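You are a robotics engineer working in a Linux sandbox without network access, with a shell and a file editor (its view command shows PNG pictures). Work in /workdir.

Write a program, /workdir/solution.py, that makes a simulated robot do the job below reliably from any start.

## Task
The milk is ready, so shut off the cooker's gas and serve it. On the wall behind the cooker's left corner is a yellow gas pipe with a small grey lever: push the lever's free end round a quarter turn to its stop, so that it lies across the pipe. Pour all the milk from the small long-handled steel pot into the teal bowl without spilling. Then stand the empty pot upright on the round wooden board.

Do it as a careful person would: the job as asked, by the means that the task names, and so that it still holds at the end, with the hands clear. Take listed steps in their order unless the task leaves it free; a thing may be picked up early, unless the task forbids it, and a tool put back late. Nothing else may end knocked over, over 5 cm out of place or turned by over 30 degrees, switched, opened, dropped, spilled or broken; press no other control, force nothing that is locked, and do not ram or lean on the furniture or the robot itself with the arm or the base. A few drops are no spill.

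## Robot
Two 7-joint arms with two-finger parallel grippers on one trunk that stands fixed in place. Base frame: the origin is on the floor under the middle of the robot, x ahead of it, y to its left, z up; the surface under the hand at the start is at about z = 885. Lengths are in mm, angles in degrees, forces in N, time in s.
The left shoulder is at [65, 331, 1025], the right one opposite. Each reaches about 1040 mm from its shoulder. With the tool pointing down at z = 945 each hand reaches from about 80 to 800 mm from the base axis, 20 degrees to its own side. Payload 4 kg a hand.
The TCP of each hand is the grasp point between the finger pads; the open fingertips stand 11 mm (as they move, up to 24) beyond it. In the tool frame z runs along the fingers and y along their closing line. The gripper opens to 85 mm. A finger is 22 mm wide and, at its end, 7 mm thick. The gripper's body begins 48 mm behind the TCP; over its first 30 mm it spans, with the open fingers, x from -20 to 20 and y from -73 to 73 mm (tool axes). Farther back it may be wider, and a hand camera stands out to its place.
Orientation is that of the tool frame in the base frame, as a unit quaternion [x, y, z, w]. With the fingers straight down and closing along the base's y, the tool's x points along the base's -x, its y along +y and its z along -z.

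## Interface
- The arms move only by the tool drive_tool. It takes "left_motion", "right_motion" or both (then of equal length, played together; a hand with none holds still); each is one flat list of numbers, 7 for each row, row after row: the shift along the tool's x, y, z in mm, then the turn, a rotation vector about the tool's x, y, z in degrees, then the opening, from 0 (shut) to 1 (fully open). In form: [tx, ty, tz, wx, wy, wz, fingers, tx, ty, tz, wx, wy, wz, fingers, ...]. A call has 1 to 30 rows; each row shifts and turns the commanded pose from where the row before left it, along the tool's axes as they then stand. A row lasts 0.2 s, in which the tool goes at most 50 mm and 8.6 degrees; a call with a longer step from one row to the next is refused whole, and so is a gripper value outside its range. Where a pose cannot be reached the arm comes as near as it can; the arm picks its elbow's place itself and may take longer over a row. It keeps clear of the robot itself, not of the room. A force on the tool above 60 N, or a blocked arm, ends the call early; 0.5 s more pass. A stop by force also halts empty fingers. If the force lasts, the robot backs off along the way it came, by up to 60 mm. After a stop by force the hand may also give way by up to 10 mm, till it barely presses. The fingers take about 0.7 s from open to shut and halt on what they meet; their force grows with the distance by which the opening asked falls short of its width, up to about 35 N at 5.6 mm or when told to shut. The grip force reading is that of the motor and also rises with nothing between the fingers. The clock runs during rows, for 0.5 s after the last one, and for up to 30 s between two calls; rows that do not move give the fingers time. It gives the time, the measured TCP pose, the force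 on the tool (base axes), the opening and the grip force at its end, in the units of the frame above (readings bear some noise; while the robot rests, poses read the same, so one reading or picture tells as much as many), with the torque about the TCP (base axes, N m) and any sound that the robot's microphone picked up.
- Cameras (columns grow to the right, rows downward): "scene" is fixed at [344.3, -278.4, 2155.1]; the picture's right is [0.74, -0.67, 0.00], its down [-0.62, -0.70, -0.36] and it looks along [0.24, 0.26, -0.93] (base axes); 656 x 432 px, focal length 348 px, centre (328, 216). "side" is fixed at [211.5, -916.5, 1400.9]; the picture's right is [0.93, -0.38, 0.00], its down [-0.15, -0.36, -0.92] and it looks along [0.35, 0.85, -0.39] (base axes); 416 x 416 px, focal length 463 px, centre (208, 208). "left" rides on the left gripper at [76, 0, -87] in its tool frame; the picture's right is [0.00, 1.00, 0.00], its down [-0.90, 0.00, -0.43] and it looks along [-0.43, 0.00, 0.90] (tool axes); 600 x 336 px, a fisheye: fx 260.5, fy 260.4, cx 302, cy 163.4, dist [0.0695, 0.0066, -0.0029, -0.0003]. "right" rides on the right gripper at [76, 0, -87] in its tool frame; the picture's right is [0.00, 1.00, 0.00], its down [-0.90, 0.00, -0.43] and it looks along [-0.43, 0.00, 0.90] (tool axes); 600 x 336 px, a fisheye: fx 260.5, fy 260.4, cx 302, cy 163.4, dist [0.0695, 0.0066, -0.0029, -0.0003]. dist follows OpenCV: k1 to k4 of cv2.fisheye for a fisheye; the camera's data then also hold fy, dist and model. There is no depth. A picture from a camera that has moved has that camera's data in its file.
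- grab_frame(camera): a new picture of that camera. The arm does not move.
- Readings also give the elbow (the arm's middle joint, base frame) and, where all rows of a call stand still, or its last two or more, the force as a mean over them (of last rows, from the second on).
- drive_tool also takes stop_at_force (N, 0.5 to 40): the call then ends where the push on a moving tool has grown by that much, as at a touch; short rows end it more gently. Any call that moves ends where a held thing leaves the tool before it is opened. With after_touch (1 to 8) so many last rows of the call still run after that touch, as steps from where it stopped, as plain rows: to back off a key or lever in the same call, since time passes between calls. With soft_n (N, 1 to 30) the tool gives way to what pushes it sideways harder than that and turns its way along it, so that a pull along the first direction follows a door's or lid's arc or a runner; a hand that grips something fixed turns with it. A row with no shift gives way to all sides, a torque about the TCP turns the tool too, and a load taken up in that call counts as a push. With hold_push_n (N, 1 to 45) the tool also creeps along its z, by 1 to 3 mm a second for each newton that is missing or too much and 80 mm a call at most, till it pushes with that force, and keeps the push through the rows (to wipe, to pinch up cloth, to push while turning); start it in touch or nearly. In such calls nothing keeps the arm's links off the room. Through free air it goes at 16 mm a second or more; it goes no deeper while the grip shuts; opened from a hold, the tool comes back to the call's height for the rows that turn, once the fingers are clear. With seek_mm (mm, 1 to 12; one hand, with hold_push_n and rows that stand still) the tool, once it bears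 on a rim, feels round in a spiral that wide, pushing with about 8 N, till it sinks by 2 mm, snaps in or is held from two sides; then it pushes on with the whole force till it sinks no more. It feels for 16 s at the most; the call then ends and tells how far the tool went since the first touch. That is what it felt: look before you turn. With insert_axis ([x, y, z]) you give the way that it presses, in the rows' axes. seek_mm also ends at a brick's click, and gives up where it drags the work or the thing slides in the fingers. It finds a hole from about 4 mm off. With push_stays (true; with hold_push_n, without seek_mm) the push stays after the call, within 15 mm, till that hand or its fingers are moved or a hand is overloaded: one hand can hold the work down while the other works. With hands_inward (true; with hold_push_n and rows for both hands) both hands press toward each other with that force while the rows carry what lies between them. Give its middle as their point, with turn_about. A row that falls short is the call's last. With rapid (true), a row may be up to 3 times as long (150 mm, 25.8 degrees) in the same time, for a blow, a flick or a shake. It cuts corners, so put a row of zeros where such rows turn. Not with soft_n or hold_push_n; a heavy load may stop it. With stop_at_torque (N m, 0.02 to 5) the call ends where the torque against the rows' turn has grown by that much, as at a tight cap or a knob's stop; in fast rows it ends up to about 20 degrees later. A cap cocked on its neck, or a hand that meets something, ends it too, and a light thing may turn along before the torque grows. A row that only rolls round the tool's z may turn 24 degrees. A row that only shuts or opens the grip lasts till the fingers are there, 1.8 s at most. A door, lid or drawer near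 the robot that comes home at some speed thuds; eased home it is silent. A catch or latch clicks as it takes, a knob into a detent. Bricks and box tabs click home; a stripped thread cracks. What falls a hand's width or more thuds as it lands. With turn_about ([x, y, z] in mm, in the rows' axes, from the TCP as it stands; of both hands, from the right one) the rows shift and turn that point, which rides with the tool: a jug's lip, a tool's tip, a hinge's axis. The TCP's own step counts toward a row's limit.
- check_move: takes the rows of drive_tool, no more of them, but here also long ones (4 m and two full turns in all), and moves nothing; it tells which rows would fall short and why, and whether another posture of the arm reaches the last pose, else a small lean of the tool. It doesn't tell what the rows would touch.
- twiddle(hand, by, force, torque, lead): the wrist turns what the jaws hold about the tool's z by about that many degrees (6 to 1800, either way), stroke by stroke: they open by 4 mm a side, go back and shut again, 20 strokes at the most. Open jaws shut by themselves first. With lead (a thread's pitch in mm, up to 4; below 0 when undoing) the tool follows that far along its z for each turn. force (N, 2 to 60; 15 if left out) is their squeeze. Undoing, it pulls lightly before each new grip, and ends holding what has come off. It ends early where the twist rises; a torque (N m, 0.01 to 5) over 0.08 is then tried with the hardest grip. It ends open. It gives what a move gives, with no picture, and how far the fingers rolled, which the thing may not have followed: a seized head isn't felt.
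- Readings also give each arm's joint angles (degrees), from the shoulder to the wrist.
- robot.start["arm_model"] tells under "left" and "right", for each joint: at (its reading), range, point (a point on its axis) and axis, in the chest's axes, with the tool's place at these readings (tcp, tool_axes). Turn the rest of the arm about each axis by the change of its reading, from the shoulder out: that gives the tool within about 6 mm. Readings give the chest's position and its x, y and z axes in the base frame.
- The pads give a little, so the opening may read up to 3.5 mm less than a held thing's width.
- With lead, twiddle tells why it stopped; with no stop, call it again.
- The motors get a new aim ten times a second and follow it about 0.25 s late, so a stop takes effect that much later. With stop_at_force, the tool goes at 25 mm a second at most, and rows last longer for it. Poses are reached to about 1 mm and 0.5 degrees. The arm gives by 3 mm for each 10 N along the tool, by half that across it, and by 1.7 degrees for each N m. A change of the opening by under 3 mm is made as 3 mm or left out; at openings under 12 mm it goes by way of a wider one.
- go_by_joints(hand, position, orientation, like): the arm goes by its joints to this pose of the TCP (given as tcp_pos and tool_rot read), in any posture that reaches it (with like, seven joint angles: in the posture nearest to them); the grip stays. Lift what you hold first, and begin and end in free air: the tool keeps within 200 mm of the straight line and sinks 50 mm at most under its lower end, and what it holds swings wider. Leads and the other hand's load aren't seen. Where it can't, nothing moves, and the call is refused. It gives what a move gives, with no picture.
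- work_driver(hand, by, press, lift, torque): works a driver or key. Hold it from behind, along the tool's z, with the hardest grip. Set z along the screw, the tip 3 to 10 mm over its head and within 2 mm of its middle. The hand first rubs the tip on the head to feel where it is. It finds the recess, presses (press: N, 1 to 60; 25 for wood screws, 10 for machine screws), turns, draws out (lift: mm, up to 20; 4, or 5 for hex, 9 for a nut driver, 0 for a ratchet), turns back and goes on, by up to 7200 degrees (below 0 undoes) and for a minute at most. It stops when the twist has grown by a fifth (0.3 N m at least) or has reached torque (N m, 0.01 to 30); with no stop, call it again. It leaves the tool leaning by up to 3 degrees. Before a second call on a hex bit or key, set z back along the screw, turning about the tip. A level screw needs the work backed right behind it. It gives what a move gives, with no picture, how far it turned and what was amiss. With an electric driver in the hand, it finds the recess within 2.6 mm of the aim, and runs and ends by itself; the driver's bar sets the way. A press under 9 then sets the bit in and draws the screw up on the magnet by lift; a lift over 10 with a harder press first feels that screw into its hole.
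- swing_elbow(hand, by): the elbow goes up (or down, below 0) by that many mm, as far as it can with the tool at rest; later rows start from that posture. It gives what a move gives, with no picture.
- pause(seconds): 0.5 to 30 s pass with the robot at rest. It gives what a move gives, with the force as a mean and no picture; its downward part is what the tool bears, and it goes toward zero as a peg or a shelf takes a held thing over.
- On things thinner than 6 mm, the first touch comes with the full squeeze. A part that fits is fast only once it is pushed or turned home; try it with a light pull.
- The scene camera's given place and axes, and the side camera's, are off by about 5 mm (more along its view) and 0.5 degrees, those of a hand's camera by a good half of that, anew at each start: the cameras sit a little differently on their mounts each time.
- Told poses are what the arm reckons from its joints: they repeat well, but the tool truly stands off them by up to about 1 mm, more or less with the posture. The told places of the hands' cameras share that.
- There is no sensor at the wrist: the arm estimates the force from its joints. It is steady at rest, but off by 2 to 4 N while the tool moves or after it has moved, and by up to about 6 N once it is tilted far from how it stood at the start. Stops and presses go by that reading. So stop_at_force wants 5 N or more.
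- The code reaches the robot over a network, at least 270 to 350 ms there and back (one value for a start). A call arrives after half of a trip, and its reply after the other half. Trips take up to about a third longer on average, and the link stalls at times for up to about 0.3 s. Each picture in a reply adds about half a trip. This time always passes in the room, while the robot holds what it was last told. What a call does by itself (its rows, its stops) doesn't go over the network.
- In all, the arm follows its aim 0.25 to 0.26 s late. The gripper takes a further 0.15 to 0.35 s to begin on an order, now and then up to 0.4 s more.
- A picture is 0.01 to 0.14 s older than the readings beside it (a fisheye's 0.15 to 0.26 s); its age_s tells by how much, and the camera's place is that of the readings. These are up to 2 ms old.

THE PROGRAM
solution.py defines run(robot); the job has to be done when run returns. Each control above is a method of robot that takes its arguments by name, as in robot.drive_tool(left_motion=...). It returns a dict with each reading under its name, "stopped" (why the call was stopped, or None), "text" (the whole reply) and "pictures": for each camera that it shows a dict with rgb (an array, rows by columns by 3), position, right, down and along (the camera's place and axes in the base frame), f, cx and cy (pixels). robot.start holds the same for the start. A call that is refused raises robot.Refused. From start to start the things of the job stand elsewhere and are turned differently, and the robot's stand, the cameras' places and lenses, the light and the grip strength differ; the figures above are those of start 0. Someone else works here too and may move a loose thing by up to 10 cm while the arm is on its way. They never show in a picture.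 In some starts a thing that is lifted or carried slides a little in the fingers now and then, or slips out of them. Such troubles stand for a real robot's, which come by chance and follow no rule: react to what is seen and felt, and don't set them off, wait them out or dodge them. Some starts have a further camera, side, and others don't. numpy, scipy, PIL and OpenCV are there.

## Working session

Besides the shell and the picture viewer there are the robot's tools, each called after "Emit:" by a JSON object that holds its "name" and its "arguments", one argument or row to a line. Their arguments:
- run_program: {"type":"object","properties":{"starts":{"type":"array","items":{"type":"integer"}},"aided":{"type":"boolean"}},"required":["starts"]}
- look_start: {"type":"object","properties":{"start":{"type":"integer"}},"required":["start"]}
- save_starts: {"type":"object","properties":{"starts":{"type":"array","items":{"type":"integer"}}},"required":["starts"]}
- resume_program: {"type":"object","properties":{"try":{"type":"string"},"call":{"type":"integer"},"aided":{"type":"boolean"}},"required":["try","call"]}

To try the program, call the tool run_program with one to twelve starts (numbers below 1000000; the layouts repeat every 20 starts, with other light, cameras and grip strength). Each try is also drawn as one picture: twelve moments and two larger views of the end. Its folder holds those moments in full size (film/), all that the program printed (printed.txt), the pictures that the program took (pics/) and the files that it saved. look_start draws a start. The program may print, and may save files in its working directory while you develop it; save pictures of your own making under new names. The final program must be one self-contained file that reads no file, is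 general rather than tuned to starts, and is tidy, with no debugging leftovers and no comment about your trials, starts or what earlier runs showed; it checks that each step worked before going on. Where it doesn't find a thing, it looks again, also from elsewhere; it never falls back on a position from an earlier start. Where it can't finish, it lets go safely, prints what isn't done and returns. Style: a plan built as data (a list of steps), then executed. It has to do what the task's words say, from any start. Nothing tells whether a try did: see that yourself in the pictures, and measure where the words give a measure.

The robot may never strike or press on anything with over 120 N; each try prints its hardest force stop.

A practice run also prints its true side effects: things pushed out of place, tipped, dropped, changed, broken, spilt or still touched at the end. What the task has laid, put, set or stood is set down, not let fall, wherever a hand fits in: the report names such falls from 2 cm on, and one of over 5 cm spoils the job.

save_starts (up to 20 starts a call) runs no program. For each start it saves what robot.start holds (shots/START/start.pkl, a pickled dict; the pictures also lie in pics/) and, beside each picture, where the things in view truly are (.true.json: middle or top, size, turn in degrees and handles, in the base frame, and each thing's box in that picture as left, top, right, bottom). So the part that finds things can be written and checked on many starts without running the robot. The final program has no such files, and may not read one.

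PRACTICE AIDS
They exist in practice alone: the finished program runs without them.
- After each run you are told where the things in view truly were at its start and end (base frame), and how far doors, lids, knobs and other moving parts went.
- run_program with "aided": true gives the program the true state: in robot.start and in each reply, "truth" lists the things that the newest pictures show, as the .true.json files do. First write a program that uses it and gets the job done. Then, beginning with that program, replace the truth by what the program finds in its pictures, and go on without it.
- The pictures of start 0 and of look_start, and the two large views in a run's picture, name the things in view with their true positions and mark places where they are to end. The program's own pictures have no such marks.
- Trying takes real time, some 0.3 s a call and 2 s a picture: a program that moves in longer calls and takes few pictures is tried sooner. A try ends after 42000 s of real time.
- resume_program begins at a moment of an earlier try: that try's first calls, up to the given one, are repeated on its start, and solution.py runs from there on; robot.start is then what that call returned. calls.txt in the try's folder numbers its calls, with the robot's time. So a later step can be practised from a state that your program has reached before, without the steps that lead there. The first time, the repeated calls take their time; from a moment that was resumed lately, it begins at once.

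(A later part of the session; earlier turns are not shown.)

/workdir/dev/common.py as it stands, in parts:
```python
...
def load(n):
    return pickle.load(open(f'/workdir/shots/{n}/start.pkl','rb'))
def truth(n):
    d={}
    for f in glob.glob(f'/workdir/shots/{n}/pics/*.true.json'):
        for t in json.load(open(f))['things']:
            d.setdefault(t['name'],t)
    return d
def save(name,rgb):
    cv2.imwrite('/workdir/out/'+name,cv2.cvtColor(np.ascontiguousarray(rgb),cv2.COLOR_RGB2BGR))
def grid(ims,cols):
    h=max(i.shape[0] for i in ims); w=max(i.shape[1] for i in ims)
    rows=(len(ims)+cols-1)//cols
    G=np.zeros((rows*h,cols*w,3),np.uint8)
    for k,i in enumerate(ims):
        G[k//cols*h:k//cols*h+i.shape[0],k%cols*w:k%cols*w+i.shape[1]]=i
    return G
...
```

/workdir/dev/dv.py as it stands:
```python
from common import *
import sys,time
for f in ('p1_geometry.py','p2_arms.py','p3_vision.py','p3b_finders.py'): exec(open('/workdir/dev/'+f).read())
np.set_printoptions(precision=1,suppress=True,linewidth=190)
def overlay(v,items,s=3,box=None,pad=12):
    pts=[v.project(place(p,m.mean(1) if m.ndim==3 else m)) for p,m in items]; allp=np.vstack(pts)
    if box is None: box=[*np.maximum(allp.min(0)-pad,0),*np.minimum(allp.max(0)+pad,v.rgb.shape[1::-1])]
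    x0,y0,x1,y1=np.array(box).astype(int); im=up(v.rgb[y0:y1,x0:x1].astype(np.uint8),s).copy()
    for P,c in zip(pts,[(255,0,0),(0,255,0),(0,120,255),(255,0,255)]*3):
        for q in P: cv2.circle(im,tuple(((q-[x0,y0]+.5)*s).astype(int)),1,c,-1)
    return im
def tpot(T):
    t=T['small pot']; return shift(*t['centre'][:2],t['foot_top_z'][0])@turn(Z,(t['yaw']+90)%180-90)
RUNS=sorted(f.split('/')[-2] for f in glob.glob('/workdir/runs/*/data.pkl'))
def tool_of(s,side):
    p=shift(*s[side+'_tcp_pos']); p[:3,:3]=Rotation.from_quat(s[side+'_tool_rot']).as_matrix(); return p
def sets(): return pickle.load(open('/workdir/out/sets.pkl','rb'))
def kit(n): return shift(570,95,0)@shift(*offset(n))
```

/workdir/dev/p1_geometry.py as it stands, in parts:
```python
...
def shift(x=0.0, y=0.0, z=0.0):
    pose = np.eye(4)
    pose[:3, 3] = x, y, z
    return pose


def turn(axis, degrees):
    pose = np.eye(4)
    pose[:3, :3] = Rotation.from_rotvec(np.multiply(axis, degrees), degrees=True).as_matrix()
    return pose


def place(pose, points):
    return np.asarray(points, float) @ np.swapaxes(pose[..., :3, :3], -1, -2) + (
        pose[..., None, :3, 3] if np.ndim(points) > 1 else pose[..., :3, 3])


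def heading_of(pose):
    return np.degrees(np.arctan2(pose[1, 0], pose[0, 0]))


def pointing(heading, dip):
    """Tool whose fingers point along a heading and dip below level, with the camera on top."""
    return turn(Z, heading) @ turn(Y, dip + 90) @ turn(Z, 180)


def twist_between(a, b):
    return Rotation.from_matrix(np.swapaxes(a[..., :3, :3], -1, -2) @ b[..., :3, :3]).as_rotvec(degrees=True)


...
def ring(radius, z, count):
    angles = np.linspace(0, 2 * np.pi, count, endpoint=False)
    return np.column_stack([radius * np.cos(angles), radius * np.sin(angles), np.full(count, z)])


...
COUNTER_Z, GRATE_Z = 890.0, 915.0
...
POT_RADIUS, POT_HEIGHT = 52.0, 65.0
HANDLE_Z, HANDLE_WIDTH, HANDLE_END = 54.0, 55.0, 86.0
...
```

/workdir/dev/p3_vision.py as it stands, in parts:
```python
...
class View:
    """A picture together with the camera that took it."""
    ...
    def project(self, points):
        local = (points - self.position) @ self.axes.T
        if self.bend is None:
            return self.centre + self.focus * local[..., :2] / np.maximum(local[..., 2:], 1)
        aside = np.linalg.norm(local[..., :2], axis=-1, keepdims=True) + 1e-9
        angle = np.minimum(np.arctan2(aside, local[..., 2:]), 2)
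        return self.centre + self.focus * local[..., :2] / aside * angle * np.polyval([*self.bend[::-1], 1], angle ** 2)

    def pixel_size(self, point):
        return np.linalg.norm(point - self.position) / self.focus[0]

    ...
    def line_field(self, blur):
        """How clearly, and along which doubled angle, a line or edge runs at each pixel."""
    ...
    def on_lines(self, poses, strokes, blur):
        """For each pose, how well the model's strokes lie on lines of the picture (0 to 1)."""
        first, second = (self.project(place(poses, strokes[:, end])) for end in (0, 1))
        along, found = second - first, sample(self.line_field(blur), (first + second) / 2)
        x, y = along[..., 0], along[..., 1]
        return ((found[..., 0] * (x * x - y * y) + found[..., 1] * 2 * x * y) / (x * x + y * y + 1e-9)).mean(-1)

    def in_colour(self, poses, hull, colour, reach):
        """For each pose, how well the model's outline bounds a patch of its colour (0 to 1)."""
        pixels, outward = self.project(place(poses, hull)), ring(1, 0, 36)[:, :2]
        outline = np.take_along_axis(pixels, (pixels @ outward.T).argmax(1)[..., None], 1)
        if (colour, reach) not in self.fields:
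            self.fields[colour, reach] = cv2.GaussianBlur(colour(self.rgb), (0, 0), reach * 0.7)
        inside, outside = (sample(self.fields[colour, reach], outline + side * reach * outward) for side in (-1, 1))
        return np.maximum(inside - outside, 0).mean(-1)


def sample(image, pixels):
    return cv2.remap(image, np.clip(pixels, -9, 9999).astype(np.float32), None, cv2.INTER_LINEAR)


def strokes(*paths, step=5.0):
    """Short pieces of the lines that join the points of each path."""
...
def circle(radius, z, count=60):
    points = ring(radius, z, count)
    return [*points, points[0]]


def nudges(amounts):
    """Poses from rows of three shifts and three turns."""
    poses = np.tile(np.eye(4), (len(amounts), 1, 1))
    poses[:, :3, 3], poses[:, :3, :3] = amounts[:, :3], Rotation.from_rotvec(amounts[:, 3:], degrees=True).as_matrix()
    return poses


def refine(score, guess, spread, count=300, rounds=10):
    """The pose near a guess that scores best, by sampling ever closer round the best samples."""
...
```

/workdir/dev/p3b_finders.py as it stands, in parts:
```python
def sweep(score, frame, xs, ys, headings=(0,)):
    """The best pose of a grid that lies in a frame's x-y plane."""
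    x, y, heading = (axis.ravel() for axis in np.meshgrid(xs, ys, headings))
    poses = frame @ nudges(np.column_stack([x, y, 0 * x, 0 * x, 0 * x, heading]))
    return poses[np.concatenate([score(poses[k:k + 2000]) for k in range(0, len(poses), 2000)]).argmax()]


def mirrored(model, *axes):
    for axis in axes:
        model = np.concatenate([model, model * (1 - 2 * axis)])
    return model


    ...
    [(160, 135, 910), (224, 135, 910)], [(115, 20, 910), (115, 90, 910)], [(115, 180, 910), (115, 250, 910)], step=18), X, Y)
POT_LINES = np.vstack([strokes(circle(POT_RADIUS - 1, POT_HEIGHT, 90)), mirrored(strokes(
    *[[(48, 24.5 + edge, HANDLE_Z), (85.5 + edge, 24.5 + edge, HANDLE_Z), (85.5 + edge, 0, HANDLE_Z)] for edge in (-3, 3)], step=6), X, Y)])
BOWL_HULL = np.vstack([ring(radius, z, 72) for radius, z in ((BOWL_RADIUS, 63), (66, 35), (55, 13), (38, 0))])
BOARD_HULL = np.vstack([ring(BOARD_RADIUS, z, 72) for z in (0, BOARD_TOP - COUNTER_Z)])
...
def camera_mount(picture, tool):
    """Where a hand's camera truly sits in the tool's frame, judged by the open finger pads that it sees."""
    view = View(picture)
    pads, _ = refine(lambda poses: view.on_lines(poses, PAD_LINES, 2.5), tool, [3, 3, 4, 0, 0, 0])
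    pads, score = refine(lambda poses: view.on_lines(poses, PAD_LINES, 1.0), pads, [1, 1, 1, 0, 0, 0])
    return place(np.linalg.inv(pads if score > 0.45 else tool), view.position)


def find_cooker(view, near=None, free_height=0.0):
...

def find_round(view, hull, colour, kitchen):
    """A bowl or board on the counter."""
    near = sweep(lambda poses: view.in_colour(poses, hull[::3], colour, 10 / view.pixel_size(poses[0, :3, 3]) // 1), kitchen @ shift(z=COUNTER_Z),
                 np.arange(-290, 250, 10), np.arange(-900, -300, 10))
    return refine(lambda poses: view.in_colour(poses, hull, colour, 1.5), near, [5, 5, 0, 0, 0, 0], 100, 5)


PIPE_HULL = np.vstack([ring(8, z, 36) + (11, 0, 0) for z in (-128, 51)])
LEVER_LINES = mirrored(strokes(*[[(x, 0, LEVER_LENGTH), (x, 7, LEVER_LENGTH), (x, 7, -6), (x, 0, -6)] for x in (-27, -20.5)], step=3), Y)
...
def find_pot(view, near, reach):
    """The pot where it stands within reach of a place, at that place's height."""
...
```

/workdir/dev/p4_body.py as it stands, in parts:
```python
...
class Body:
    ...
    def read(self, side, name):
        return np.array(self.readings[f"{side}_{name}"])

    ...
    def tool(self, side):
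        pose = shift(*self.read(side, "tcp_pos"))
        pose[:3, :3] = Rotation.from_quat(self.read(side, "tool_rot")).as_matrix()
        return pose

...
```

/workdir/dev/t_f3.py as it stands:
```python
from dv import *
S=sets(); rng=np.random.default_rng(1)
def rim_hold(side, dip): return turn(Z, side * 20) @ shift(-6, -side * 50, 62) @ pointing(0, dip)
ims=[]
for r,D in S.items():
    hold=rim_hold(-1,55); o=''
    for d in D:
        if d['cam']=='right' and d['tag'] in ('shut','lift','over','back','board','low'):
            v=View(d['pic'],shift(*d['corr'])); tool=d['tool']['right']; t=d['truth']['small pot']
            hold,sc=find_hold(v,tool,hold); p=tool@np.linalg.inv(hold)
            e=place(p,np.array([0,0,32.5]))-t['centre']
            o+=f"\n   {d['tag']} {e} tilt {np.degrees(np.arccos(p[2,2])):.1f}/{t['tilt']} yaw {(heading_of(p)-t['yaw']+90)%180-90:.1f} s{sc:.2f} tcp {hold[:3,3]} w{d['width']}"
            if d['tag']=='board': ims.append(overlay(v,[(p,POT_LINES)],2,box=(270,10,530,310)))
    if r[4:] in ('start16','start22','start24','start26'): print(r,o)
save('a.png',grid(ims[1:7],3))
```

View /workdir/out/a.png

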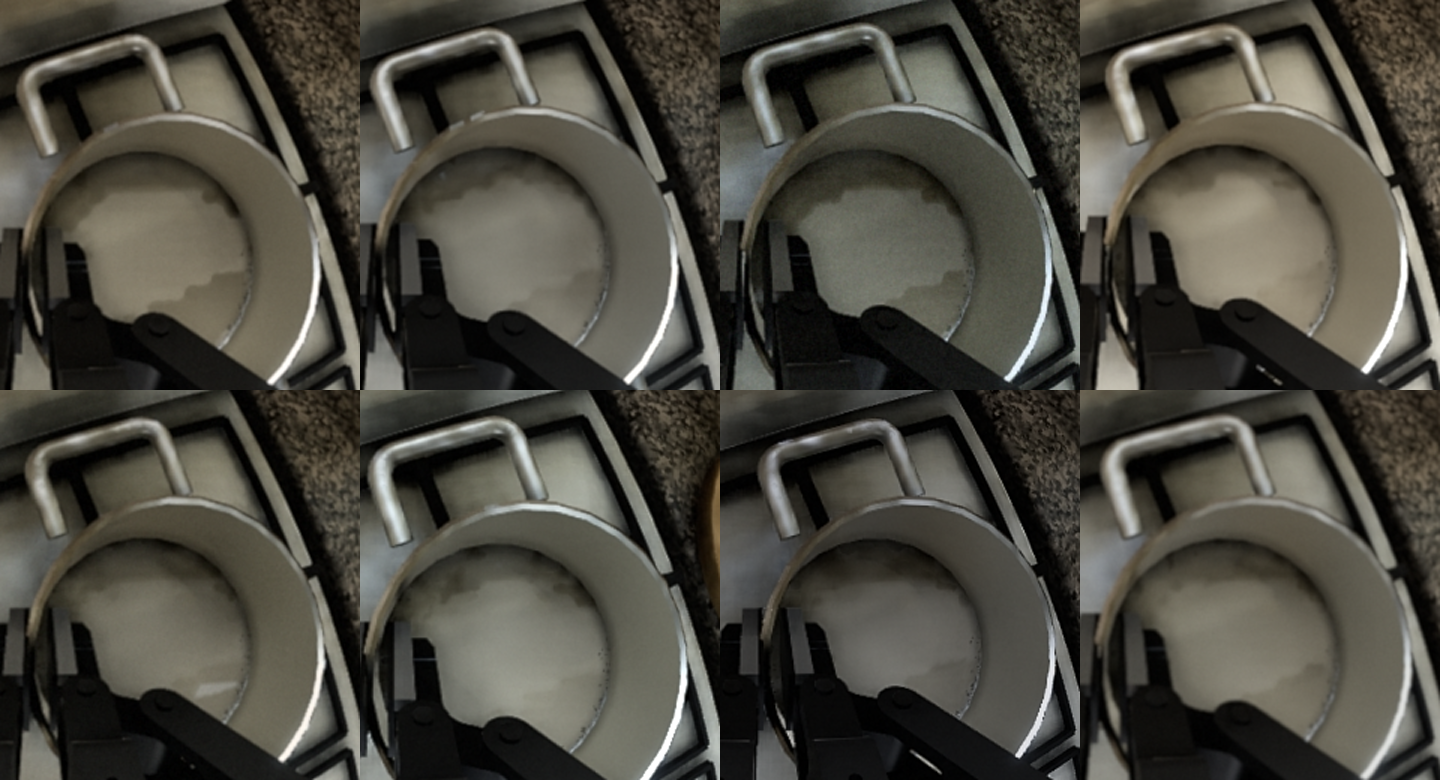

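```bash
cd /workdir/dev; python3 - <<'E'
s=open('p3b_finders.py').read()
a=s.index("POT_LINES ="); b=s.index("BOWL_HULL")
s=s[:a]+'''POT_LINES = np.vstack([strokes(circle(50.7, POT_HEIGHT, 90)), mirrored(strokes(
    *[[(48, 24.8 + edge, HANDLE_Z), (78, 24.8 + edge, HANDLE_Z)] for edge in (-2.8, 2.8)],
    *[[(83 + edge, 0, HANDLE_Z), (83 + edge, 20, HANDLE_Z)] for edge in (-2.8, 2.8)]), X, Y)])
'''+s[b:]
open('p3b_finders.py','w').write(s)
E
cat > t_f4.py <<'E'
from dv import *
S=sets()
V=[(View(d['pic'],shift(*d['corr'])),tpot(d['truth']),d['tag'],r) for r,D in S.items() for d in D if d['cam']=='right' and (d['tag']=='end' or d['tag']=='down' and d['truth']['small pot']['tilt']<=1)]
V=[(v,refine(lambda P:v.on_lines(P,POT_LINES,1.5),p,[1,1,0,0,0,.5],150,5)[0],t,r) for v,p,t,r in V]
print([(r,t) for v,p,t,r in V if t=='down'])
for tag in ('end','down'):
  print(tag, np.arange(44,52))
  for z in range(-2,12,2): print(z,np.round([100*np.mean([v.on_lines(p[None],strokes(circle(x,z,90)),0.8)[0] for v,p,t,r in V if t==tag]) for x in range(44,52)]))
E
python3 t_f4.py; python3 t_f3.py
```

```text
[('009_start27', 'down')]
end [44 45 46 47 48 49 50 51]
-2 [30. 30. 29. 28. 28. 31. 35. 35.]
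0 [31. 31. 30. 28. 28. 31. 33. 34.]
2 [32. 32. 30. 29. 28. 30. 32. 33.]
4 [33. 32. 30. 29. 28. 30. 32. 31.]
6 [33. 31. 30. 29. 29. 30. 30. 28.]
8 [32. 30. 30. 30. 30. 30. 27. 25.]
10 [30. 29. 30. 31. 32. 28. 24. 21.]
down [44 45 46 47 48 49 50 51]
-2 [16. 12. 12. 20. 26. 28. 26. 23.]
0 [16. 11. 13. 23. 29. 29. 26. 22.]
2 [15. 10. 15. 27. 32. 30. 26. 22.]
4 [14. 11. 20. 30. 33. 29. 26. 24.]
6 [14. 15. 24. 33. 33. 29. 28. 24.]
8 [16. 19. 27. 34. 32. 32. 28. 19.]
10 [20. 22. 29. 33. 34. 32. 21. 13.]
008_start16 
   shut [-0.6 -1.  -1.2] tilt 2.0/0 yaw -1.1 s0.36 tcp [10.2 46.4 68.6] w6.0
   lift [-0.6 -2.9 -3. ] tilt 1.0/2 yaw 1.4 s0.36 tcp [10.7 49.8 70.1] w6.0
   over [-1.7 -3.  -3.4] tilt 8.3/8 yaw 0.1 s0.40 tcp [ 8.4 47.7 77.8] w5.3
   back [-0.6 -1.4 -2. ] tilt 9.1/10 yaw -0.3 s0.39 tcp [ 7.9 46.9 76. ] w4.8
   board [-1.3 -0.2 -2. ] tilt 13.9/15 yaw -0.3 s0.40 tcp [ 8.4 48.8 73.7] w3.7
   low [-0.4  1.  -0.8] tilt 13.0/15 yaw -1.3 s0.40 tcp [ 7.6 48.5 72.6] w3.7
009_start22 
   shut [0.4 0.1 0.6] tilt 3.3/0 yaw 1.5 s0.37 tcp [13.2 47.1 59.5] w6.5
   lift [ 0.6 -4.1 -3. ] tilt 3.8/2 yaw 0.6 s0.37 tcp [11.5 47.6 69.8] w6.5
   over [-0.7 -1.7 -1.4] tilt 2.0/2 yaw 1.0 s0.39 tcp [10.3 46.8 66.3] w6.5
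   back [-2.6 -3.4 -2.9] tilt 18.2/16 yaw 1.0 s0.38 tcp [11.  47.8 77.6] w4.3
   board [ 1.3 -0.7 -1.2] tilt 17.2/17 yaw -0.4 s0.38 tcp [ 9.3 46.7 71.6] w4.3
   low [ 1.8 -1.4 -1.9] tilt 17.2/16 yaw -0.3 s0.38 tcp [ 9.5 46.6 73.2] w4.3
009_start24 
   shut [ 0.4  0.1 -0. ] tilt 1.5/0 yaw -0.4 s0.37 tcp [10.2 46.  64.2] w6.4
   lift [ 0.9 -3.7 -2.5] tilt 2.7/2 yaw 0.3 s0.37 tcp [ 9.9 48.4 69.2] w6.4
   over [-1.4 -3.1 -2.4] tilt 3.4/2 yaw 0.9 s0.39 tcp [ 9.8 46.3 68.8] w6.4
   back [-0.9 -2.6 -2.1] tilt 14.0/10 yaw 0.1 s0.35 tcp [10.9 44.6 76. ] w5.2
   board [ 0.6 -1.3 -0.2] tilt 10.8/10 yaw -0.4 s0.39 tcp [10.5 46.6 69.7] w5.2
   low [ 0.6 -1.5 -1.8] tilt 10.4/10 yaw -0.4 s0.39 tcp [10.8 46.8 69.3] w5.2
009_start26 
   shut [ 0.3 -1.  -0.5] tilt 0.2/0 yaw -0.0 s0.36 tcp [10.  46.7 63.1] w6.5
   lift [ 1.1 -5.1 -5. ] tilt 6.4/3 yaw 0.2 s0.36 tcp [11.  46.6 73.6] w6.5
   over [0.1 0.1 2. ] tilt 2.4/2 yaw 1.2 s0.40 tcp [10.7 47.2 60.4] w6.5
   back [-0.2  2.2  1.4] tilt 3.9/3 yaw 0.6 s0.39 tcp [12.2 46.6 60.1] w5.9
   board [-0.  -0.2  0.9] tilt 3.3/3 yaw 0.1 s0.40 tcp [11.6 47.  62.5] w5.9
   low [-0.1  0.2  1.4] tilt 3.1/3 yaw -0.3 s0.40 tcp [11.3 46.9 60.7] w5.9
```

```bash
cd /workdir/dev; cat > t_f3.py <<'E'
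from dv import *
S=sets(); rng=np.random.default_rng(1)
def rim_hold(side, dip): return turn(Z, side * 20) @ shift(-6, -side * 50, 62) @ pointing(0, dip)
def find_hold(view, tool, hold, W):
    lines = place(np.linalg.inv(hold), POT_LINES)
    def score(poses, blur):
        moved = np.linalg.inv(tool) @ poses
        tw = twist_between(tool, poses)
        return view.on_lines(poses, lines, blur) - W*1e-4 * ((moved[:, :3, 3] ** 2) @ [1,4,1] + tw ** 2 @ [2, 0.1, 2])
    near, _ = refine(lambda poses: score(poses, 5), tool, [3, 2, 3, 3, 8, 3], 300, 8)
    near, s = refine(lambda poses: score(poses, 2), near, [1, 1, 1, 1.5, 1.5, 1.5], 200, 8)
    return hold @ np.linalg.inv(near) @ tool, s
for W in (0,1,3):
  E=[]
  for r,D in S.items():
    h0=rim_hold(-1,55); o=''
    for d in D:
        if d['cam']=='right' and d['tag'] in ('shut','lift','over','back','board','low'):
            v=View(d['pic'],shift(*d['corr'])); tool=d['tool']['right']; t=d['truth']['small pot']
            hold,sc=find_hold(v,tool,h0,W); p=tool@np.linalg.inv(hold)
            e=place(p,np.array([0,0,32.5]))-t['centre']; tilt=np.degrees(np.arccos(p[2,2]))
            E.append([*e,tilt-t['tilt'],sc]); rel=np.linalg.inv(turn(Z,-20))@h0@np.linalg.inv(hold)@turn(Z,-20)
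            if t['tilt']>6 or r[4:]=='start26': o+=f"\n   {d['tag']} {e} tilt {tilt:.1f}/{t['tilt']} s{sc:.2f} rot(tang,rad,up) {twist_between(np.eye(4),rel)} tcp{place(turn(Z,20),hold[:3,3])} w{d['width']}"
    if W==1 and o: print(r,o)
  print(W,np.mean(E,0),np.std(E,0),np.abs(E).max(0),np.min(E,0)[-1])
E
python3 t_f3.py
```

```text
0 [-0.3 -1.2 -0.9  1.   0.4] [1.  1.8 1.8 1.8 0. ] [2.8 5.2 5.2 7.1 0.4] 0.3732675066691574
008_start16 
   over [-1.3 -0.7 -0.4] tilt 5.2/8 s0.41 rot(tang,rad,up) [ 1.9 -5.1 -0.2] tcp[-9.1 49.5 70. ] w5.3
   back [-0.1 -0.1 -0.5] tilt 7.4/10 s0.40 rot(tang,rad,up) [ 1.8 -7.3 -0.9] tcp[-9.1 48.4 70.8] w4.8
   board [-2.1  1.1 -0.3] tilt 13.7/15 s0.41 rot(tang,rad,up) [  5.7 -12.4  -3.5] tcp[-8.4 49.7 69.2] w3.7
   low [-0.7  1.7  0.3] tilt 12.1/15 s0.40 rot(tang,rad,up) [  4.2 -11.1  -4.4] tcp[-9.8 48.7 69.8] w3.7
009_start22 
   back [-0.5  0.1  1. ] tilt 16.0/16 s0.39 rot(tang,rad,up) [  3.3 -15.9   0. ] tcp[-5.5 50.8 66.7] w4.3
   board [1.1 0.9 0.8] tilt 15.4/17 s0.39 rot(tang,rad,up) [  2.1 -15.1  -2.9] tcp[-8.  47.2 67.5] w4.3
   low [ 1.6  0.3 -0.1] tilt 15.5/16 s0.39 rot(tang,rad,up) [  1.2 -15.8  -3.1] tcp[-7.7 47.3 69.1] w4.3
009_start24 
   back [ 1.1 -0.   1. ] tilt 9.2/10 s0.37 rot(tang,rad,up) [-0.9 -9.2  0.7] tcp[-6.2 47.1 67.7] w5.2
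   board [ 1.1 -0.4  0.9] tilt 8.6/10 s0.41 rot(tang,rad,up) [ 0.6 -8.8  0.4] tcp[-7.  47.9 66.5] w5.2
   low [ 1.  -0.7 -0.8] tilt 8.9/10 s0.40 rot(tang,rad,up) [ 1.4 -9.   0.8] tcp[-6.4 48.1 66.4] w5.2
009_start25 
   back [-0.4  0.9  2.2] tilt 12.0/15 s0.39 rot(tang,rad,up) [  1.9 -11.8  -0.2] tcp[-6.7 48.2 63.3] w4.8
   board [-0.2  0.5  1.5] tilt 12.3/15 s0.38 rot(tang,rad,up) [  2.8 -12.1  -0. ] tcp[-6.5 48.5 62.9] w4.8
   low [-0.3  1.   1.5] tilt 12.0/15 s0.39 rot(tang,rad,up) [  2.9 -11.9  -0. ] tcp[-6.7 48.3 63.3] w4.8
009_start26 
   shut [ 0.3 -1.4  0. ] tilt 1.0/0 s0.37 rot(tang,rad,up) [-1.5 -0.3 -2. ] tcp[-6.6 47.2 63.4] w6.5
   lift [-0.4 -1.   0.2] tilt 3.5/3 s0.37 rot(tang,rad,up) [ 2.1 -2.6 -1.3] tcp[-4.1 48.6 62.4] w6.5
   over [ 0.3 -0.1  1.8] tilt 0.6/2 s0.42 rot(tang,rad,up) [ 0.9  0.1 -1.8] tcp[-7.1 47.1 62.1] w6.5
   back [-0.5  2.   1. ] tilt 3.8/3 s0.40 rot(tang,rad,up) [ 2.9 -2.3 -0.4] tcp[-3.9 48.1 61. ] w5.9
   board [-0.  -0.3  1.1] tilt 3.4/3 s0.42 rot(tang,rad,up) [ 1.1 -3.3 -0.8] tcp[-5.1 48.1 62.5] w5.9
   low [-0.2 -0.   1.6] tilt 2.9/3 s0.42 rot(tang,rad,up) [ 1.9 -2.1 -1.2] tcp[-5.2 47.9 61. ] w5.9
1 [-0.5 -0.4  0.1  0.   0.4] [0.9 1.4 1.1 1.4 0. ] [2.6 3.3 2.7 3.  0.4] 0.36854128549269927
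3 [-0.6 -0.3  0.3 -0.1  0.4] [0.9 1.4 1.  1.4 0. ] [2.8 3.1 2.4 3.5 0.4] 0.356658351339651
```

```bash
cd /workdir/dev; cat > t_f5.py <<'E'
from dv import *
def second(view,K,best,z):
    span=np.arange(-240,241,8); size=view.pixel_size(K[:3,3]+[0,0,z])
    def sc(P): 
        s=view.on_lines(P, POT_LINES[::2], max(1.2,4/size)); s[np.linalg.norm(P[:,:2,3]-best[:2,3],axis=1)<45]=-1; return s
    near=sweep(sc,K@shift(z=z),span,span,np.arange(-90,90,10))
    return refine(lambda P:view.on_lines(P,POT_LINES,1.5),near,[3,3,0,0,0,4],150,6)
for n in range(0,40):
    t0=time.time(); s=load(n); T=truth(n)
    vs=View(s['pictures']['scene']); Ks,ss=find_cooker(vs,None,8); Kh=kit(n)
    vs=View(s['pictures']['scene'],Kh@np.linalg.inv(Ks))
    p,sc=find_pot(vs,Kh@shift(z=GRATE_Z),240); tp=tpot(T); p2,s2=second(vs,Kh,tp,GRATE_Z)
    print(n,(p-tp)[:2,3],f'{(heading_of(p)+90)%180-90:.1f} s{sc:.2f} second {s2:.2f}',(p2-Kh)[:2,3],end=' | ' if n%2==0 else '\n')
E
time python3 t_f5.py
```

```text
0 [-0.4 -0.2] 0.1 s0.36 second 0.33 [142.9 159. ] | 1 [ 0.8 -0.1] -0.4 s0.52 second 0.32 [153.6 187.6]
2 [-0.3 -1.6] 0.0 s0.57 second 0.33 [143.9  60.9] | 3 [-0.3 -1.9] -0.1 s0.43 second 0.35 [150.9 175.4]
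4 [-83.5 285.2] 11.2 s0.34 second 0.34 [ 31.4 150.2] | 5 [-1.   0.2] -0.4 s0.38 second 0.35 [144.4 165.4]
6 [ 0.6 -1.9] 0.1 s0.39 second 0.33 [148.3 158.2] | 7 [-2.5 -1.3] -0.1 s0.56 second 0.33 [134.8 173.5]
8 [-0.3 -0.2] 0.0 s0.52 second 0.31 [ -73.7 -180.5] | 9 [ 0.6 -0.7] 0.3 s0.52 second 0.33 [  10.1 -211.8]
10 [ 0.4 -1.6] -0.4 s0.54 second 0.34 [151.9  72.2] | 11 [ 1.5 -0.8] 0.2 s0.45 second 0.34 [143.3 166.9]
12 [ 0.9 -2.6] -1.2 s0.39 second 0.33 [153.7 168.5] | 13 [-64.6 162.1] -79.2 s0.37 second 0.37 [50.3 27.3]
14 [ 1.5 -1.5] 0.3 s0.48 second 0.34 [151.4 178.3] | 15 [-0.4 -1.2] 0.1 s0.43 second 0.33 [144.7  51.6]
16 [ 0.4 -1.3] 0.1 s0.48 second 0.34 [153.7 177.8] | 17 [-277.5   48.1] -46.1 s0.32 second 0.32 [-162.6  -87. ]
18 [-0.4 -1.6] -0.7 s0.35 second 0.33 [ 48.5 161.2] | 19 [ 0.2 -0.4] -0.5 s0.54 second 0.34 [151.   69.3]
20 [-0.  -1.1] 0.4 s0.39 second 0.33 [150.4  48.1] | 21 [ 2.2 -0.8] -0.5 s0.47 second 0.35 [155.5 174.7]
22 [ 0.2 -0.7] -0.3 s0.52 second 0.31 [149.8 184.6] | 23 [-0.8  1.2] 0.3 s0.45 second 0.36 [-167.8 -154.7]
24 [-0.6 -0.9] 0.6 s0.40 second 0.36 [ 37.4 162. ] | 25 [-0.7  0.6] 0.4 s0.38 second 0.37 [149.  166.3]
26 [-0.3 -0.6] 0.5 s0.41 second 0.36 [145.2 167.5] | 27 [ 0.2 -2. ] -0.5 s0.46 second 0.37 [151.2 174.3]
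28 [ 1.5 -0.5] 0.7 s0.44 second 0.32 [136.8 167.7] | 29 [-0.2  1. ] 0.1 s0.47 second 0.34 [ -73.7 -159.8]
30 [0.7 0.7] 0.1 s0.54 second 0.37 [-179.4 -160.3] | 31 [-0.6 -0.3] -0.2 s0.50 second 0.32 [-168.  -163.2]
32 [ 0.5 -1.9] -0.9 s0.38 second 0.36 [155.7 166. ] | 33 [-0.1 -1.2] -0.9 s0.38 second 0.35 [142.5 158.8]
34 [ 0.4 -1.2] 0.1 s0.38 second 0.36 [143.5 156.8] | 35 [ 0.6 -1.6] -0.3 s0.44 second 0.34 [150.4 175.3]
36 [0.1 0.2] -0.4 s0.53 second 0.32 [ -73.3 -174.3] | 37 [ 0.5 -0.2] 0.6 s0.38 second 0.35 [142.4 162.8]
38 [ 2.9 -0.6] 0.9 s0.37 second 0.37 [ 58.  156.7] | 39 [ 0.7 -1.5] 0.9 s0.44 second 0.34 [144.  167.1]
real	1m16.891s
user	1m17.146s
sys	0m1.544s
```

```bash
cd /workdir/dev; cat > t_f5.py <<'E'
from dv import *
def resp(v,poses,strokes,blur):
    first, second = (v.project(place(poses, strokes[:, end])) for end in (0, 1))
    along, found = second - first, sample(v.line_field(blur), (first + second) / 2)
    x, y = along[..., 0], along[..., 1]
    return ((found[..., 0] * (x * x - y * y) + found[..., 1] * 2 * x * y) / (x * x + y * y + 1e-9))
R=[]
for n in [0,4,5,12,13,17,18,20,24,25,32,33,34,37,38,16,1,30]:
    s=load(n); T=truth(n); t=tool_of(s,'right'); p=s['pictures']['right']; m=camera_mount(p,t); vh=View(p,shift(*(place(t,m)-p['position'])))
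    vs=View(s['pictures']['scene']); Ks,ss=find_cooker(vs,None,8); Kh,sh=find_cooker(vh,shift(*Ks[:2,3])@turn(Z,heading_of(Ks)))
    vs=View(s['pictures']['scene'],Kh@np.linalg.inv(Ks)); tp=tpot(T)
    span=np.arange(-240,241,6); x,y,h=(a.ravel() for a in np.meshgrid(span,span,np.arange(-90,90,12)+6))
    P=Kh@shift(z=GRATE_Z)@nudges(np.column_stack([x,y,0*x,0*x,0*x,h])); good=np.linalg.norm(P[:,:2,3]-tp[:2,3],axis=1)<12; bad=np.linalg.norm(P[:,:2,3]-tp[:2,3],axis=1)>30
    L=POT_LINES[::2]
    A=[np.concatenate([resp(v,P[k:k+4000],L,1.2 if v is vs else 1.8) for k in range(0,len(P),4000)]) for v in (vs,vh)]
    row=[]
    for f in (lambda a:a.mean(1),lambda a:np.minimum(a,0.3).mean(1)*2,lambda a:a.mean(1)-0.7*a.std(1)):
        for sc in (f(A[0]),f(A[1]),(f(A[0])+f(A[1]))/2): row+=[sc[good].max(),sc[bad].max()]
    R.append(row); print(n,' '.join(f'{100*a:.0f}/{100*b:.0f}'+('  |' if k%3==2 else '') for k,(a,b) in enumerate(zip(row[::2],row[1::2]))))
E
time python3 t_f5.py
```

```text
0 39/34 37/36 38/23  | 46/40 38/42 41/26  | 21/15 14/16 17/1  |
4 35/38 42/35 38/26  | 40/42 42/43 41/26  | 14/17 19/15 16/2  |
5 42/36 37/33 39/24  | 47/38 45/40 43/27  | 24/13 18/13 19/2  |
12 43/34 39/33 38/23  | 48/37 44/39 42/26  | 23/13 20/12 17/1  |
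13 39/38 40/33 37/21  | 43/42 45/40 43/23  | 19/16 21/13 17/-1  |
17 30/33 37/33 34/24  | 39/39 40/40 38/28  | 12/13 14/13 12/3  |
18 39/34 41/31 39/20  | 49/39 43/38 44/23  | 24/13 20/11 19/0  |
20 43/36 45/33 42/24  | 47/37 46/41 45/28  | 25/12 24/14 21/3  |
24 44/37 45/32 43/21  | 46/41 47/37 46/25  | 24/16 25/10 22/1  |
25 43/39 36/31 39/27  | 47/44 42/37 40/28  | 24/19 15/11 16/2  |
32 42/38 39/36 38/26  | 49/41 43/39 42/29  | 25/17 18/12 17/5  |
33 42/36 41/33 40/21  | 49/40 45/42 46/24  | 25/15 21/15 21/0  |
34 42/36 41/34 39/24  | 47/39 45/42 43/27  | 23/14 21/15 19/3  |
37 41/35 38/33 39/26  | 44/38 40/38 42/27  | 19/13 14/12 17/2  |
38 39/38 42/34 39/22  | 45/42 47/41 46/23  | 18/17 22/14 20/-0  |
16 50/34 17/29 33/24  | 49/38 19/37 32/28  | 30/13 -1/11 13/4  |
1 49/32 38/34 43/23  | 48/34 43/42 45/25  | 27/8 18/15 23/0  |
30 55/37 41/36 48/21  | 54/37 42/43 48/23  | 38/12 19/18 28/2  |
real	1m30.108s
user	1m22.801s
sys	0m6.749s
```

```bash
cd /workdir/dev; python3 - <<'E'
s=open('p3_vision.py').read()
s=s.replace("""        return ((found[..., 0] * (x * x - y * y) + found[..., 1] * 2 * x * y) / (x * x + y * y + 1e-9)).mean(-1)""",
"""        return np.nan_to_num((found[..., 0] * (x * x - y * y) + found[..., 1] * 2 * x * y) / (x * x + y * y + 1e-9)).mean(-1)""")
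s=s.replace("np.maximum(inside - outside, 0).mean(-1)","np.fmax(inside - outside, 0).mean(-1)")
s=s.replace("None, cv2.INTER_LINEAR)","None, cv2.INTER_LINEAR, borderValue=(np.nan,) * 4)")
open('p3_vision.py','w').write(s)
s=open('p3b_finders.py').read()
a=s.index("def find_round"); b=s.index("PIPE_HULL")
s=s[:a]+'''def find_round(views, hull, colour, kitchen):
    """A bowl or board on the counter, and the share of its outline that the best view shows."""
    def rough(poses):
        return sum(view.in_colour(poses, hull[::3], colour, reach) for view, reach in zip(views, reaches))

    counter = kitchen @ shift(z=COUNTER_Z)
    reaches = [3 if view.bend is None else 6 for view in views]
    near = sweep(rough, counter, np.arange(-290, 250, 8), np.arange(-900, -250, 8))
    return [refine(lambda poses: view.in_colour(poses, hull, colour, 2), near, [4, 4, 0, 0, 0, 0], 100, 5) for view in views]


'''+s[b:]
open('p3b_finders.py','w').write(s)
E
cat > t_f6.py <<'E'
from dv import *
S=sets()
for r,D in S.items():
    if len(D)<12: continue
    n=D[0]['n']; s=load(n); Ks,ss=find_cooker(View(s['pictures']['scene']),None,8); C=kit(n)@np.linalg.inv(Ks)
    sc={d['tag']:View(d['pic'],C) for d in D if d['cam']=='scene'}; sc['low']=sc['board']; sc['down']=sc['board']
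    for name,hull,col,tags in (('bowl',BOWL_HULL,teal,('lift','over')),('round serving board',BOARD_HULL,wood,('back','board','low','end'))):
        o=''
        for d in D:
            if d['cam']=='right' and d['tag'] in tags:
                (p,a),(q,b)=find_round([View(d['pic'],shift(*d['corr'])),sc[d['tag']]],hull,col,kit(n)); c=d['truth'][name]['centre'][:2]
                o+=f" | {d['tag']} {(p[:2,3]-c).round().astype(int)}{a:.2f} {(q[:2,3]-c).round().astype(int)}{b:.2f}"
        print(r[9:],name[-5:],o)
E
time python3 t_f6.py
```

```text
0 bowl  | lift [-6 -7]0.02 [-1  0]0.67 | over [3 0]0.33 [-2 -3]0.49
0 board  | back [2 1]0.53 [1 1]0.76 | board [0 3]0.19 [0 4]0.39 | low [-1  2]0.21 [0 4]0.39 | end [-1  1]0.42 [1 2]0.36
16 bowl  | lift [ 3 -8]0.01 [-1 -1]0.62 | over [ 0 -1]0.34 [-1 -4]0.51
16 board  | back [1 1]0.39 [3 0]0.66 | board [-1  1]0.14 [ 2 -1]0.21 | low [-2  1]0.19 [ 2 -1]0.21 | end [-1  1]0.36 [-1 -3]0.17
13 bowl  | lift [10  7]0.00 [1 0]0.65 | over [ 2 -2]0.33 [ 1 -3]0.51
13 board  | back [ 1 -3]0.29 [-2  0]0.75 | board [-2 -1]0.12 [-2 -2]0.52 | low [-2 -1]0.17 [-2 -2]0.52 | end [-1 -2]0.31 [-1  0]0.66
21 bowl  | lift [-9 -2]0.03 [ 1 -1]0.71 | over [ 1 -2]0.34 [ 0 -4]0.49
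21 board  | back [ 1 -4]0.47 [ 0 -2]0.79 | board [ 199 -131]0.11 [ 184 -128]0.20 | low [ 193 -147]0.07 [ 194 -158]0.21 | end [-2  0]0.42 [ 2 -4]0.32
22 bowl  | lift [-2 -2]0.00 [-2 -2]0.71 | over [ 1 -4]0.33 [-3 -4]0.41
22 board  | back [ 3 -1]0.30 [ 1 -1]0.76 | board [131  52]0.18 [128  63]0.12 | low [1 0]0.23 [-1  0]0.21 | end [ 2 -1]0.39 [ 2 -2]0.28
24 bowl  | lift [0 3]0.00 [-2  1]0.64 | over [ 2 -4]0.34 [-4  0]0.52
24 board  | back [ 5 -1]0.33 [4 3]0.38 | board [ 1 -1]0.19 [2 1]0.43 | low [ 1 -1]0.25 [2 1]0.43 | end [ 2 -2]0.36 [2 2]0.56
25 bowl  | lift [7 7]0.00 [ 1 -5]0.51 | over [ 3 -3]0.32 [ 0 -5]0.53
25 board  | back [ 2 -3]0.32 [-1 -1]0.80 | board [149 -85]0.09 [135 -84]0.24 | low [ 0 -1]0.25 [-1 -1]0.17 | end [-1 -1]0.37 [ 0 -3]0.35
26 bowl  | lift [ 4 -1]0.00 [-3  0]0.65 | over [ 2 -1]0.32 [-2 -3]0.49
26 board  | back [ 1 -2]0.33 [-1 -4]0.77 | board [243  14]0.12 [238   8]0.21 | low [211  31]0.08 [201  22]0.19 | end [-1 -1]0.43 [-1 -4]0.38
27 bowl  | lift [-4 -5]0.00 [-1 -2]0.70 | over [ 1 -1]0.33 [-1 -5]0.52
27 board  | back [0 0]0.31 [ 2 -3]0.79 | board [0 0]0.16 [ 2 -3]0.27 | low [0 1]0.20 [ 2 -3]0.27 | end [-2  0]0.34 [ 2 -4]0.37
real	0m21.200s
user	0m18.266s
sys	0m2.591s
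```

```bash
cd /workdir/dev; cat > t_f7.py <<'E'
from dv import *
S=sets(); disc=np.vstack([ring(r,906,20) for r in (15,35,55,70)])
def stats(v,c):
    px=sample(v.rgb,v.project(disc+[*c[:2],0])[None])[0]; r,g,b=px.T
    return np.nanmedian(np.c_[r,(r-g)/(r+30)*100,(g-b)/(r+30)*100],0)
A=np.array([stats(View(load(n)['pictures']['scene']),truth(n)['round serving board']['centre']) for n in range(40)]); print('scene',A.min(0),A.mean(0),A.max(0))
A=np.array([stats(View(d['pic'],shift(*d['corr'])),d['truth']['round serving board']['centre']) for D in S.values() for d in D if d['tag']=='over' and d['cam']=='right']); print('hand',A)
def wood(rgb):
    red, green, blue = np.moveaxis(rgb, -1, 0)
    orange, yellowish = (red - green) / (red + 30), (green - blue) / (red + 30)
    return np.clip(np.minimum(np.minimum(orange, yellowish) - 0.06, 0.4 - yellowish) / 0.06, 0, 1)
ims=[]
for r in ('009_start21','009_start22','009_start26'):
    for d in S[r]:
        if d['tag']=='board': 
            a=d['pic']['rgb']; w=wood(a.astype(np.float32))[...,None]; ims.append((a*0.6*(1-w)+w*[255,0,255]).astype(np.uint8))
save('a.png',grid(ims,2))
E
python3 t_f7.py
```

```text
scene [86.5  7.9 14.8] [120.6  14.3  19.3] [155.2  19.3  23.3]
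hand [[149.   16.3  21.1]
 [126.3  14.5  19.2]
 [142.8   8.6  16.6]
 [175.6  13.8  18.8]
 [142.5  16.   22.8]
 [124.7  13.8  21.8]
 [147.   12.   15.5]
 [161.6  12.1  18.2]
 [135.2  17.9  21.4]]
```

View /workdir/out/a.png

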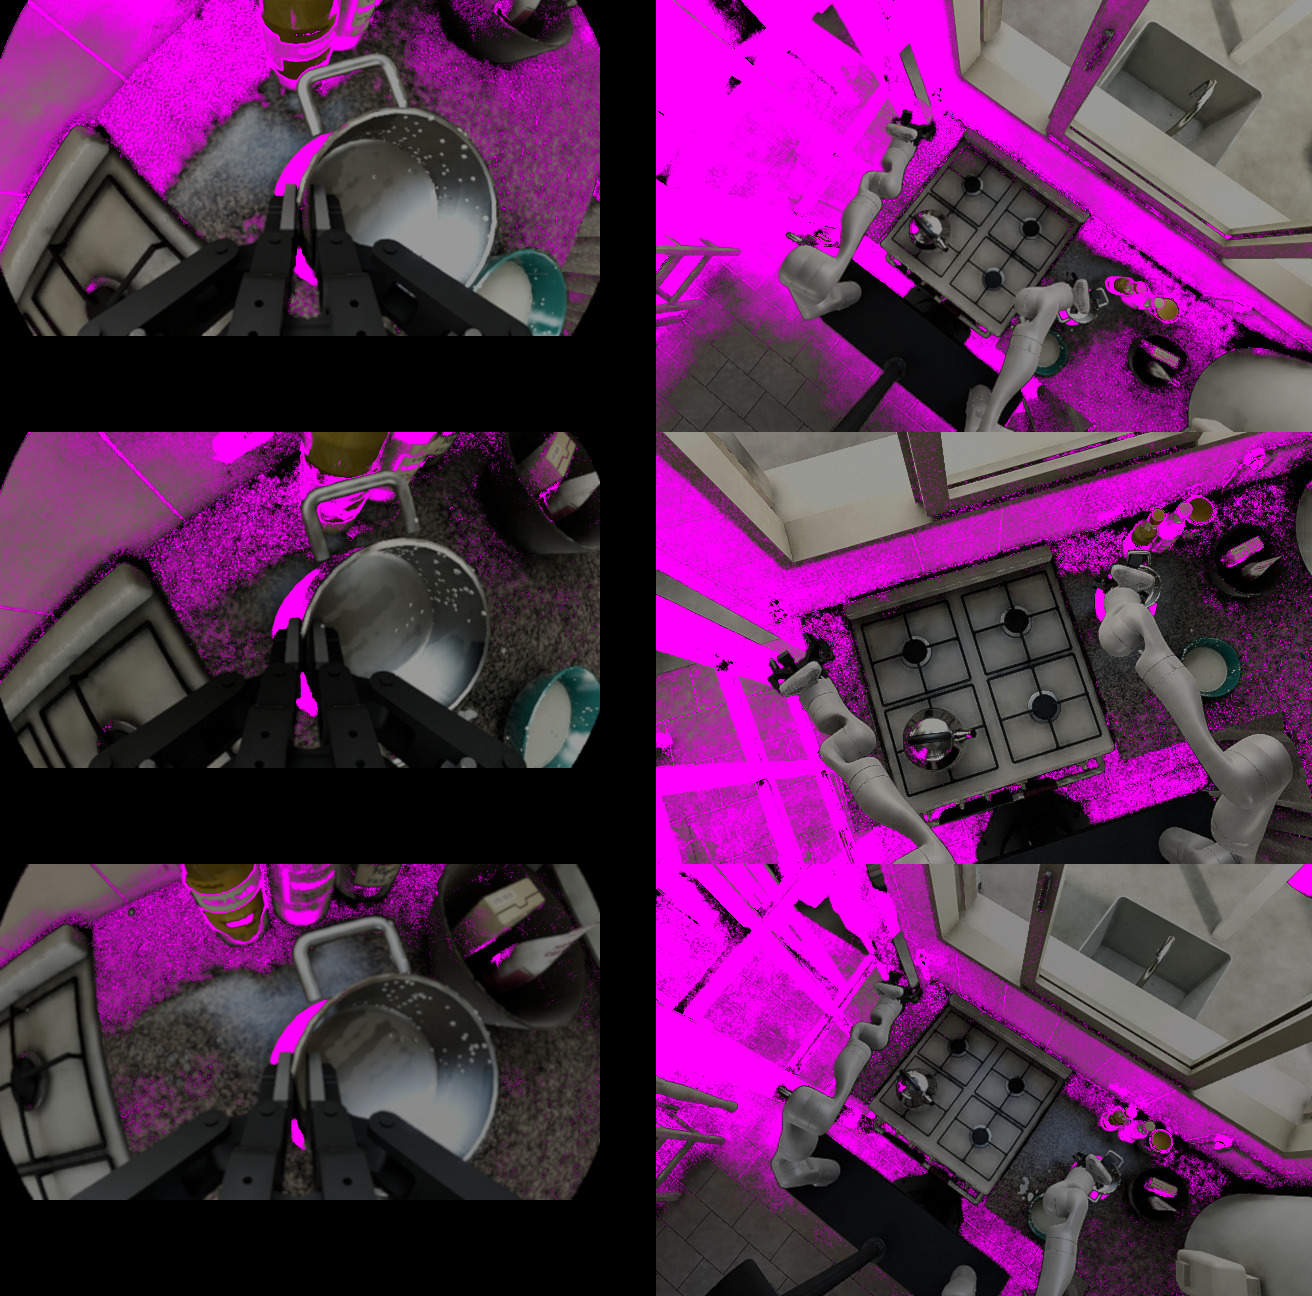

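```bash
cd /workdir/dev; python3 - <<'E'
s=open('p3_vision.py').read()
s=s.replace("np.fmax(inside - outside, 0).mean(-1)","np.nan_to_num(inside - outside).clip(0, 1).mean(-1)")
open('p3_vision.py','w').write(s)
E
cat > t_f7.py <<'E'
from dv import *
S=sets()
def wood(rgb):
    red, green, blue = np.moveaxis(rgb, -1, 0)
    warmth = np.where(blue > 0.35 * red, red - blue, 0)
    return np.log2(np.maximum(warmth, 0) + 15)
def wood2(rgb):
    red, green, blue = np.moveaxis(cv2.GaussianBlur(rgb,(0,0),0.8), -1, 0)
    warmth = np.where(blue > 0.35 * red, np.minimum(red - blue, 2.5*(green-blue)), 0)
    return np.log2(np.maximum(warmth, 15) + 10)
def ev(views,c,col,hull):
    span=np.arange(-130,131,4.); x,y=(a.ravel() for a in np.meshgrid(span,span)); P=shift(*c[:2],890)@nudges(np.column_stack([x,y,0*x,0*x,0*x,0*x]))
    s=[v.in_colour(P,hull[::2],col,3 if v.bend is not None else 2) for v in views]; d=np.hypot(x,y); t=sum(s); k=np.where(d<8,t,0).argmax()
    return f"{100*s[0][k]:.0f}+{100*s[1][k]:.0f}/{100*t[d>25].max():.0f}"
for r,D in S.items():
    if len(D)<12: continue
    n=D[0]['n']; s=load(n); Ks,ss=find_cooker(View(s['pictures']['scene']),None,8); C=kit(n)@np.linalg.inv(Ks)
    sc={d['tag']:View(d['pic'],C) for d in D if d['cam']=='scene'}; sc['low']=sc['board']; o=''
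    for col in (wood,wood2):
      o+=' || '
      for d in D:
        if d['cam']=='right' and d['tag'] in ('back','board','low','end'):
            o+=' '+d['tag']+' '+ev([View(d['pic'],shift(*d['corr'])),sc[d['tag']]],d['truth']['round serving board']['centre'],col,BOARD_HULL)
    d=[d for d in D if d['cam']=='right' and d['tag']=='over'][0]
    print(r[9:],o,'bowl',ev([View(d['pic'],shift(*d['corr'])),sc[d['tag']]],d['truth']['bowl']['centre'],teal,BOWL_HULL))
E
time python3 t_f7.py
```

```text
0  ||  back 97+100/53 board 27+63/36 low 30+63/33 end 58+70/42 ||  back 98+84/43 board 23+32/20 low 25+32/18 end 47+18/18 bowl 36+46/21
16  ||  back 57+100/52 board 21+35/37 low 24+34/40 end 49+30/44 ||  back 54+51/41 board 12+13/22 low 16+12/23 end 31+4/27 bowl 32+46/19
13  ||  back 54+100/42 board 22+68/37 low 26+68/35 end 57+83/37 ||  back 41+92/33 board 15+48/26 low 17+44/24 end 34+46/27 bowl 35+50/27
21  ||  back 79+100/59 board 27+21/45 low 30+17/39 end 57+49/40 ||  back 76+95/51 board 20+3/30 low 27+3/28 end 49+13/31 bowl 35+47/22
22  ||  back 66+99/54 board 22+31/35 low 31+31/35 end 55+42/40 ||  back 60+85/37 board 18+17/22 low 23+17/23 end 46+15/27 bowl 30+40/26
24  ||  back 53+60/61 board 22+59/38 low 29+59/41 end 55+71/43 ||  back 51+45/41 board 13+28/17 low 12+28/16 end 42+30/16 bowl 29+49/21
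25  ||  back 42+100/52 board 27+30/42 low 29+30/38 end 54+53/43 ||  back 29+74/38 board 16+7/26 low 12+7/26 end 31+13/32 bowl 29+51/24
26  ||  back 58+100/45 board 25+24/32 low 28+24/29 end 57+62/40 ||  back 47+63/35 board 18+4/22 low 21+3/19 end 40+17/21 bowl 33+43/23
27  ||  back 52+99/53 board 25+40/49 low 24+40/50 end 50+51/47 ||  back 47+74/45 board 18+19/30 low 17+19/31 end 42+14/33 bowl 36+47/23
real	0m22.655s
user	0m17.234s
sys	0m5.111s
```

```bash
cd /workdir/dev; python3 - <<'E'
s=open('p3_vision.py').read()
s=s.replace("np.nan_to_num(inside - outside).clip(0, 1).mean(-1)","(2 * np.nan_to_num(inside - outside) - 0.6).clip(0, 1).mean(-1)")
open('p3_vision.py','w').write(s)
s=open('t_f7.py').read()
a=s.index('def wood2'); b=s.index('def ev')
s=s[:a]+'''def wood2(rgb):
    red, green, blue = np.moveaxis(rgb, -1, 0)
    warmth = np.where(blue > 0.35 * red, red - blue, 0)
    return np.log2(np.maximum(warmth, 5) + 20)
'''+s[b:]
open('t_f7.py','w').write(s)
E
time python3 t_f7.py
```

```text
0  ||  back 99+100/48 board 27+57/26 low 30+57/25 end 56+70/40 ||  back 97+100/40 board 23+53/20 low 27+52/20 end 53+38/22 bowl 40+49/18
16  ||  back 57+100/47 board 19+32/29 low 23+31/36 end 46+31/40 ||  back 53+93/40 board 14+23/18 low 20+20/22 end 45+10/24 bowl 34+47/16
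13  ||  back 53+100/36 board 22+67/31 low 25+67/30 end 56+84/34 ||  back 48+100/32 board 20+59/25 low 24+59/23 end 50+69/27 bowl 40+53/23
21  ||  back 80+100/51 board 25+13/38 low 28+10/33 end 55+47/34 ||  back 79+100/46 board 22+6/28 low 27+5/24 end 52+26/27 bowl 41+51/18
22  ||  back 67+100/45 board 19+27/25 low 33+27/30 end 54+36/34 ||  back 66+100/35 board 19+24/18 low 29+24/20 end 52+27/23 bowl 31+47/26
24  ||  back 53+59/58 board 21+54/35 low 28+54/36 end 55+73/33 ||  back 53+55/48 board 18+46/25 low 22+44/26 end 50+53/19 bowl 29+55/18
25  ||  back 43+100/47 board 27+25/37 low 27+25/34 end 53+47/37 ||  back 38+95/40 board 23+14/24 low 18+14/25 end 44+27/29 bowl 34+56/20
26  ||  back 59+100/43 board 25+18/30 low 27+18/26 end 56+61/34 ||  back 50+97/35 board 20+6/18 low 24+6/16 end 47+37/24 bowl 39+45/18
27  ||  back 53+100/48 board 24+41/41 low 21+41/39 end 52+47/36 ||  back 51+96/42 board 22+30/32 low 18+30/27 end 45+30/26 bowl 40+47/18
real	0m23.514s
user	0m17.971s
sys	0m5.063s
```

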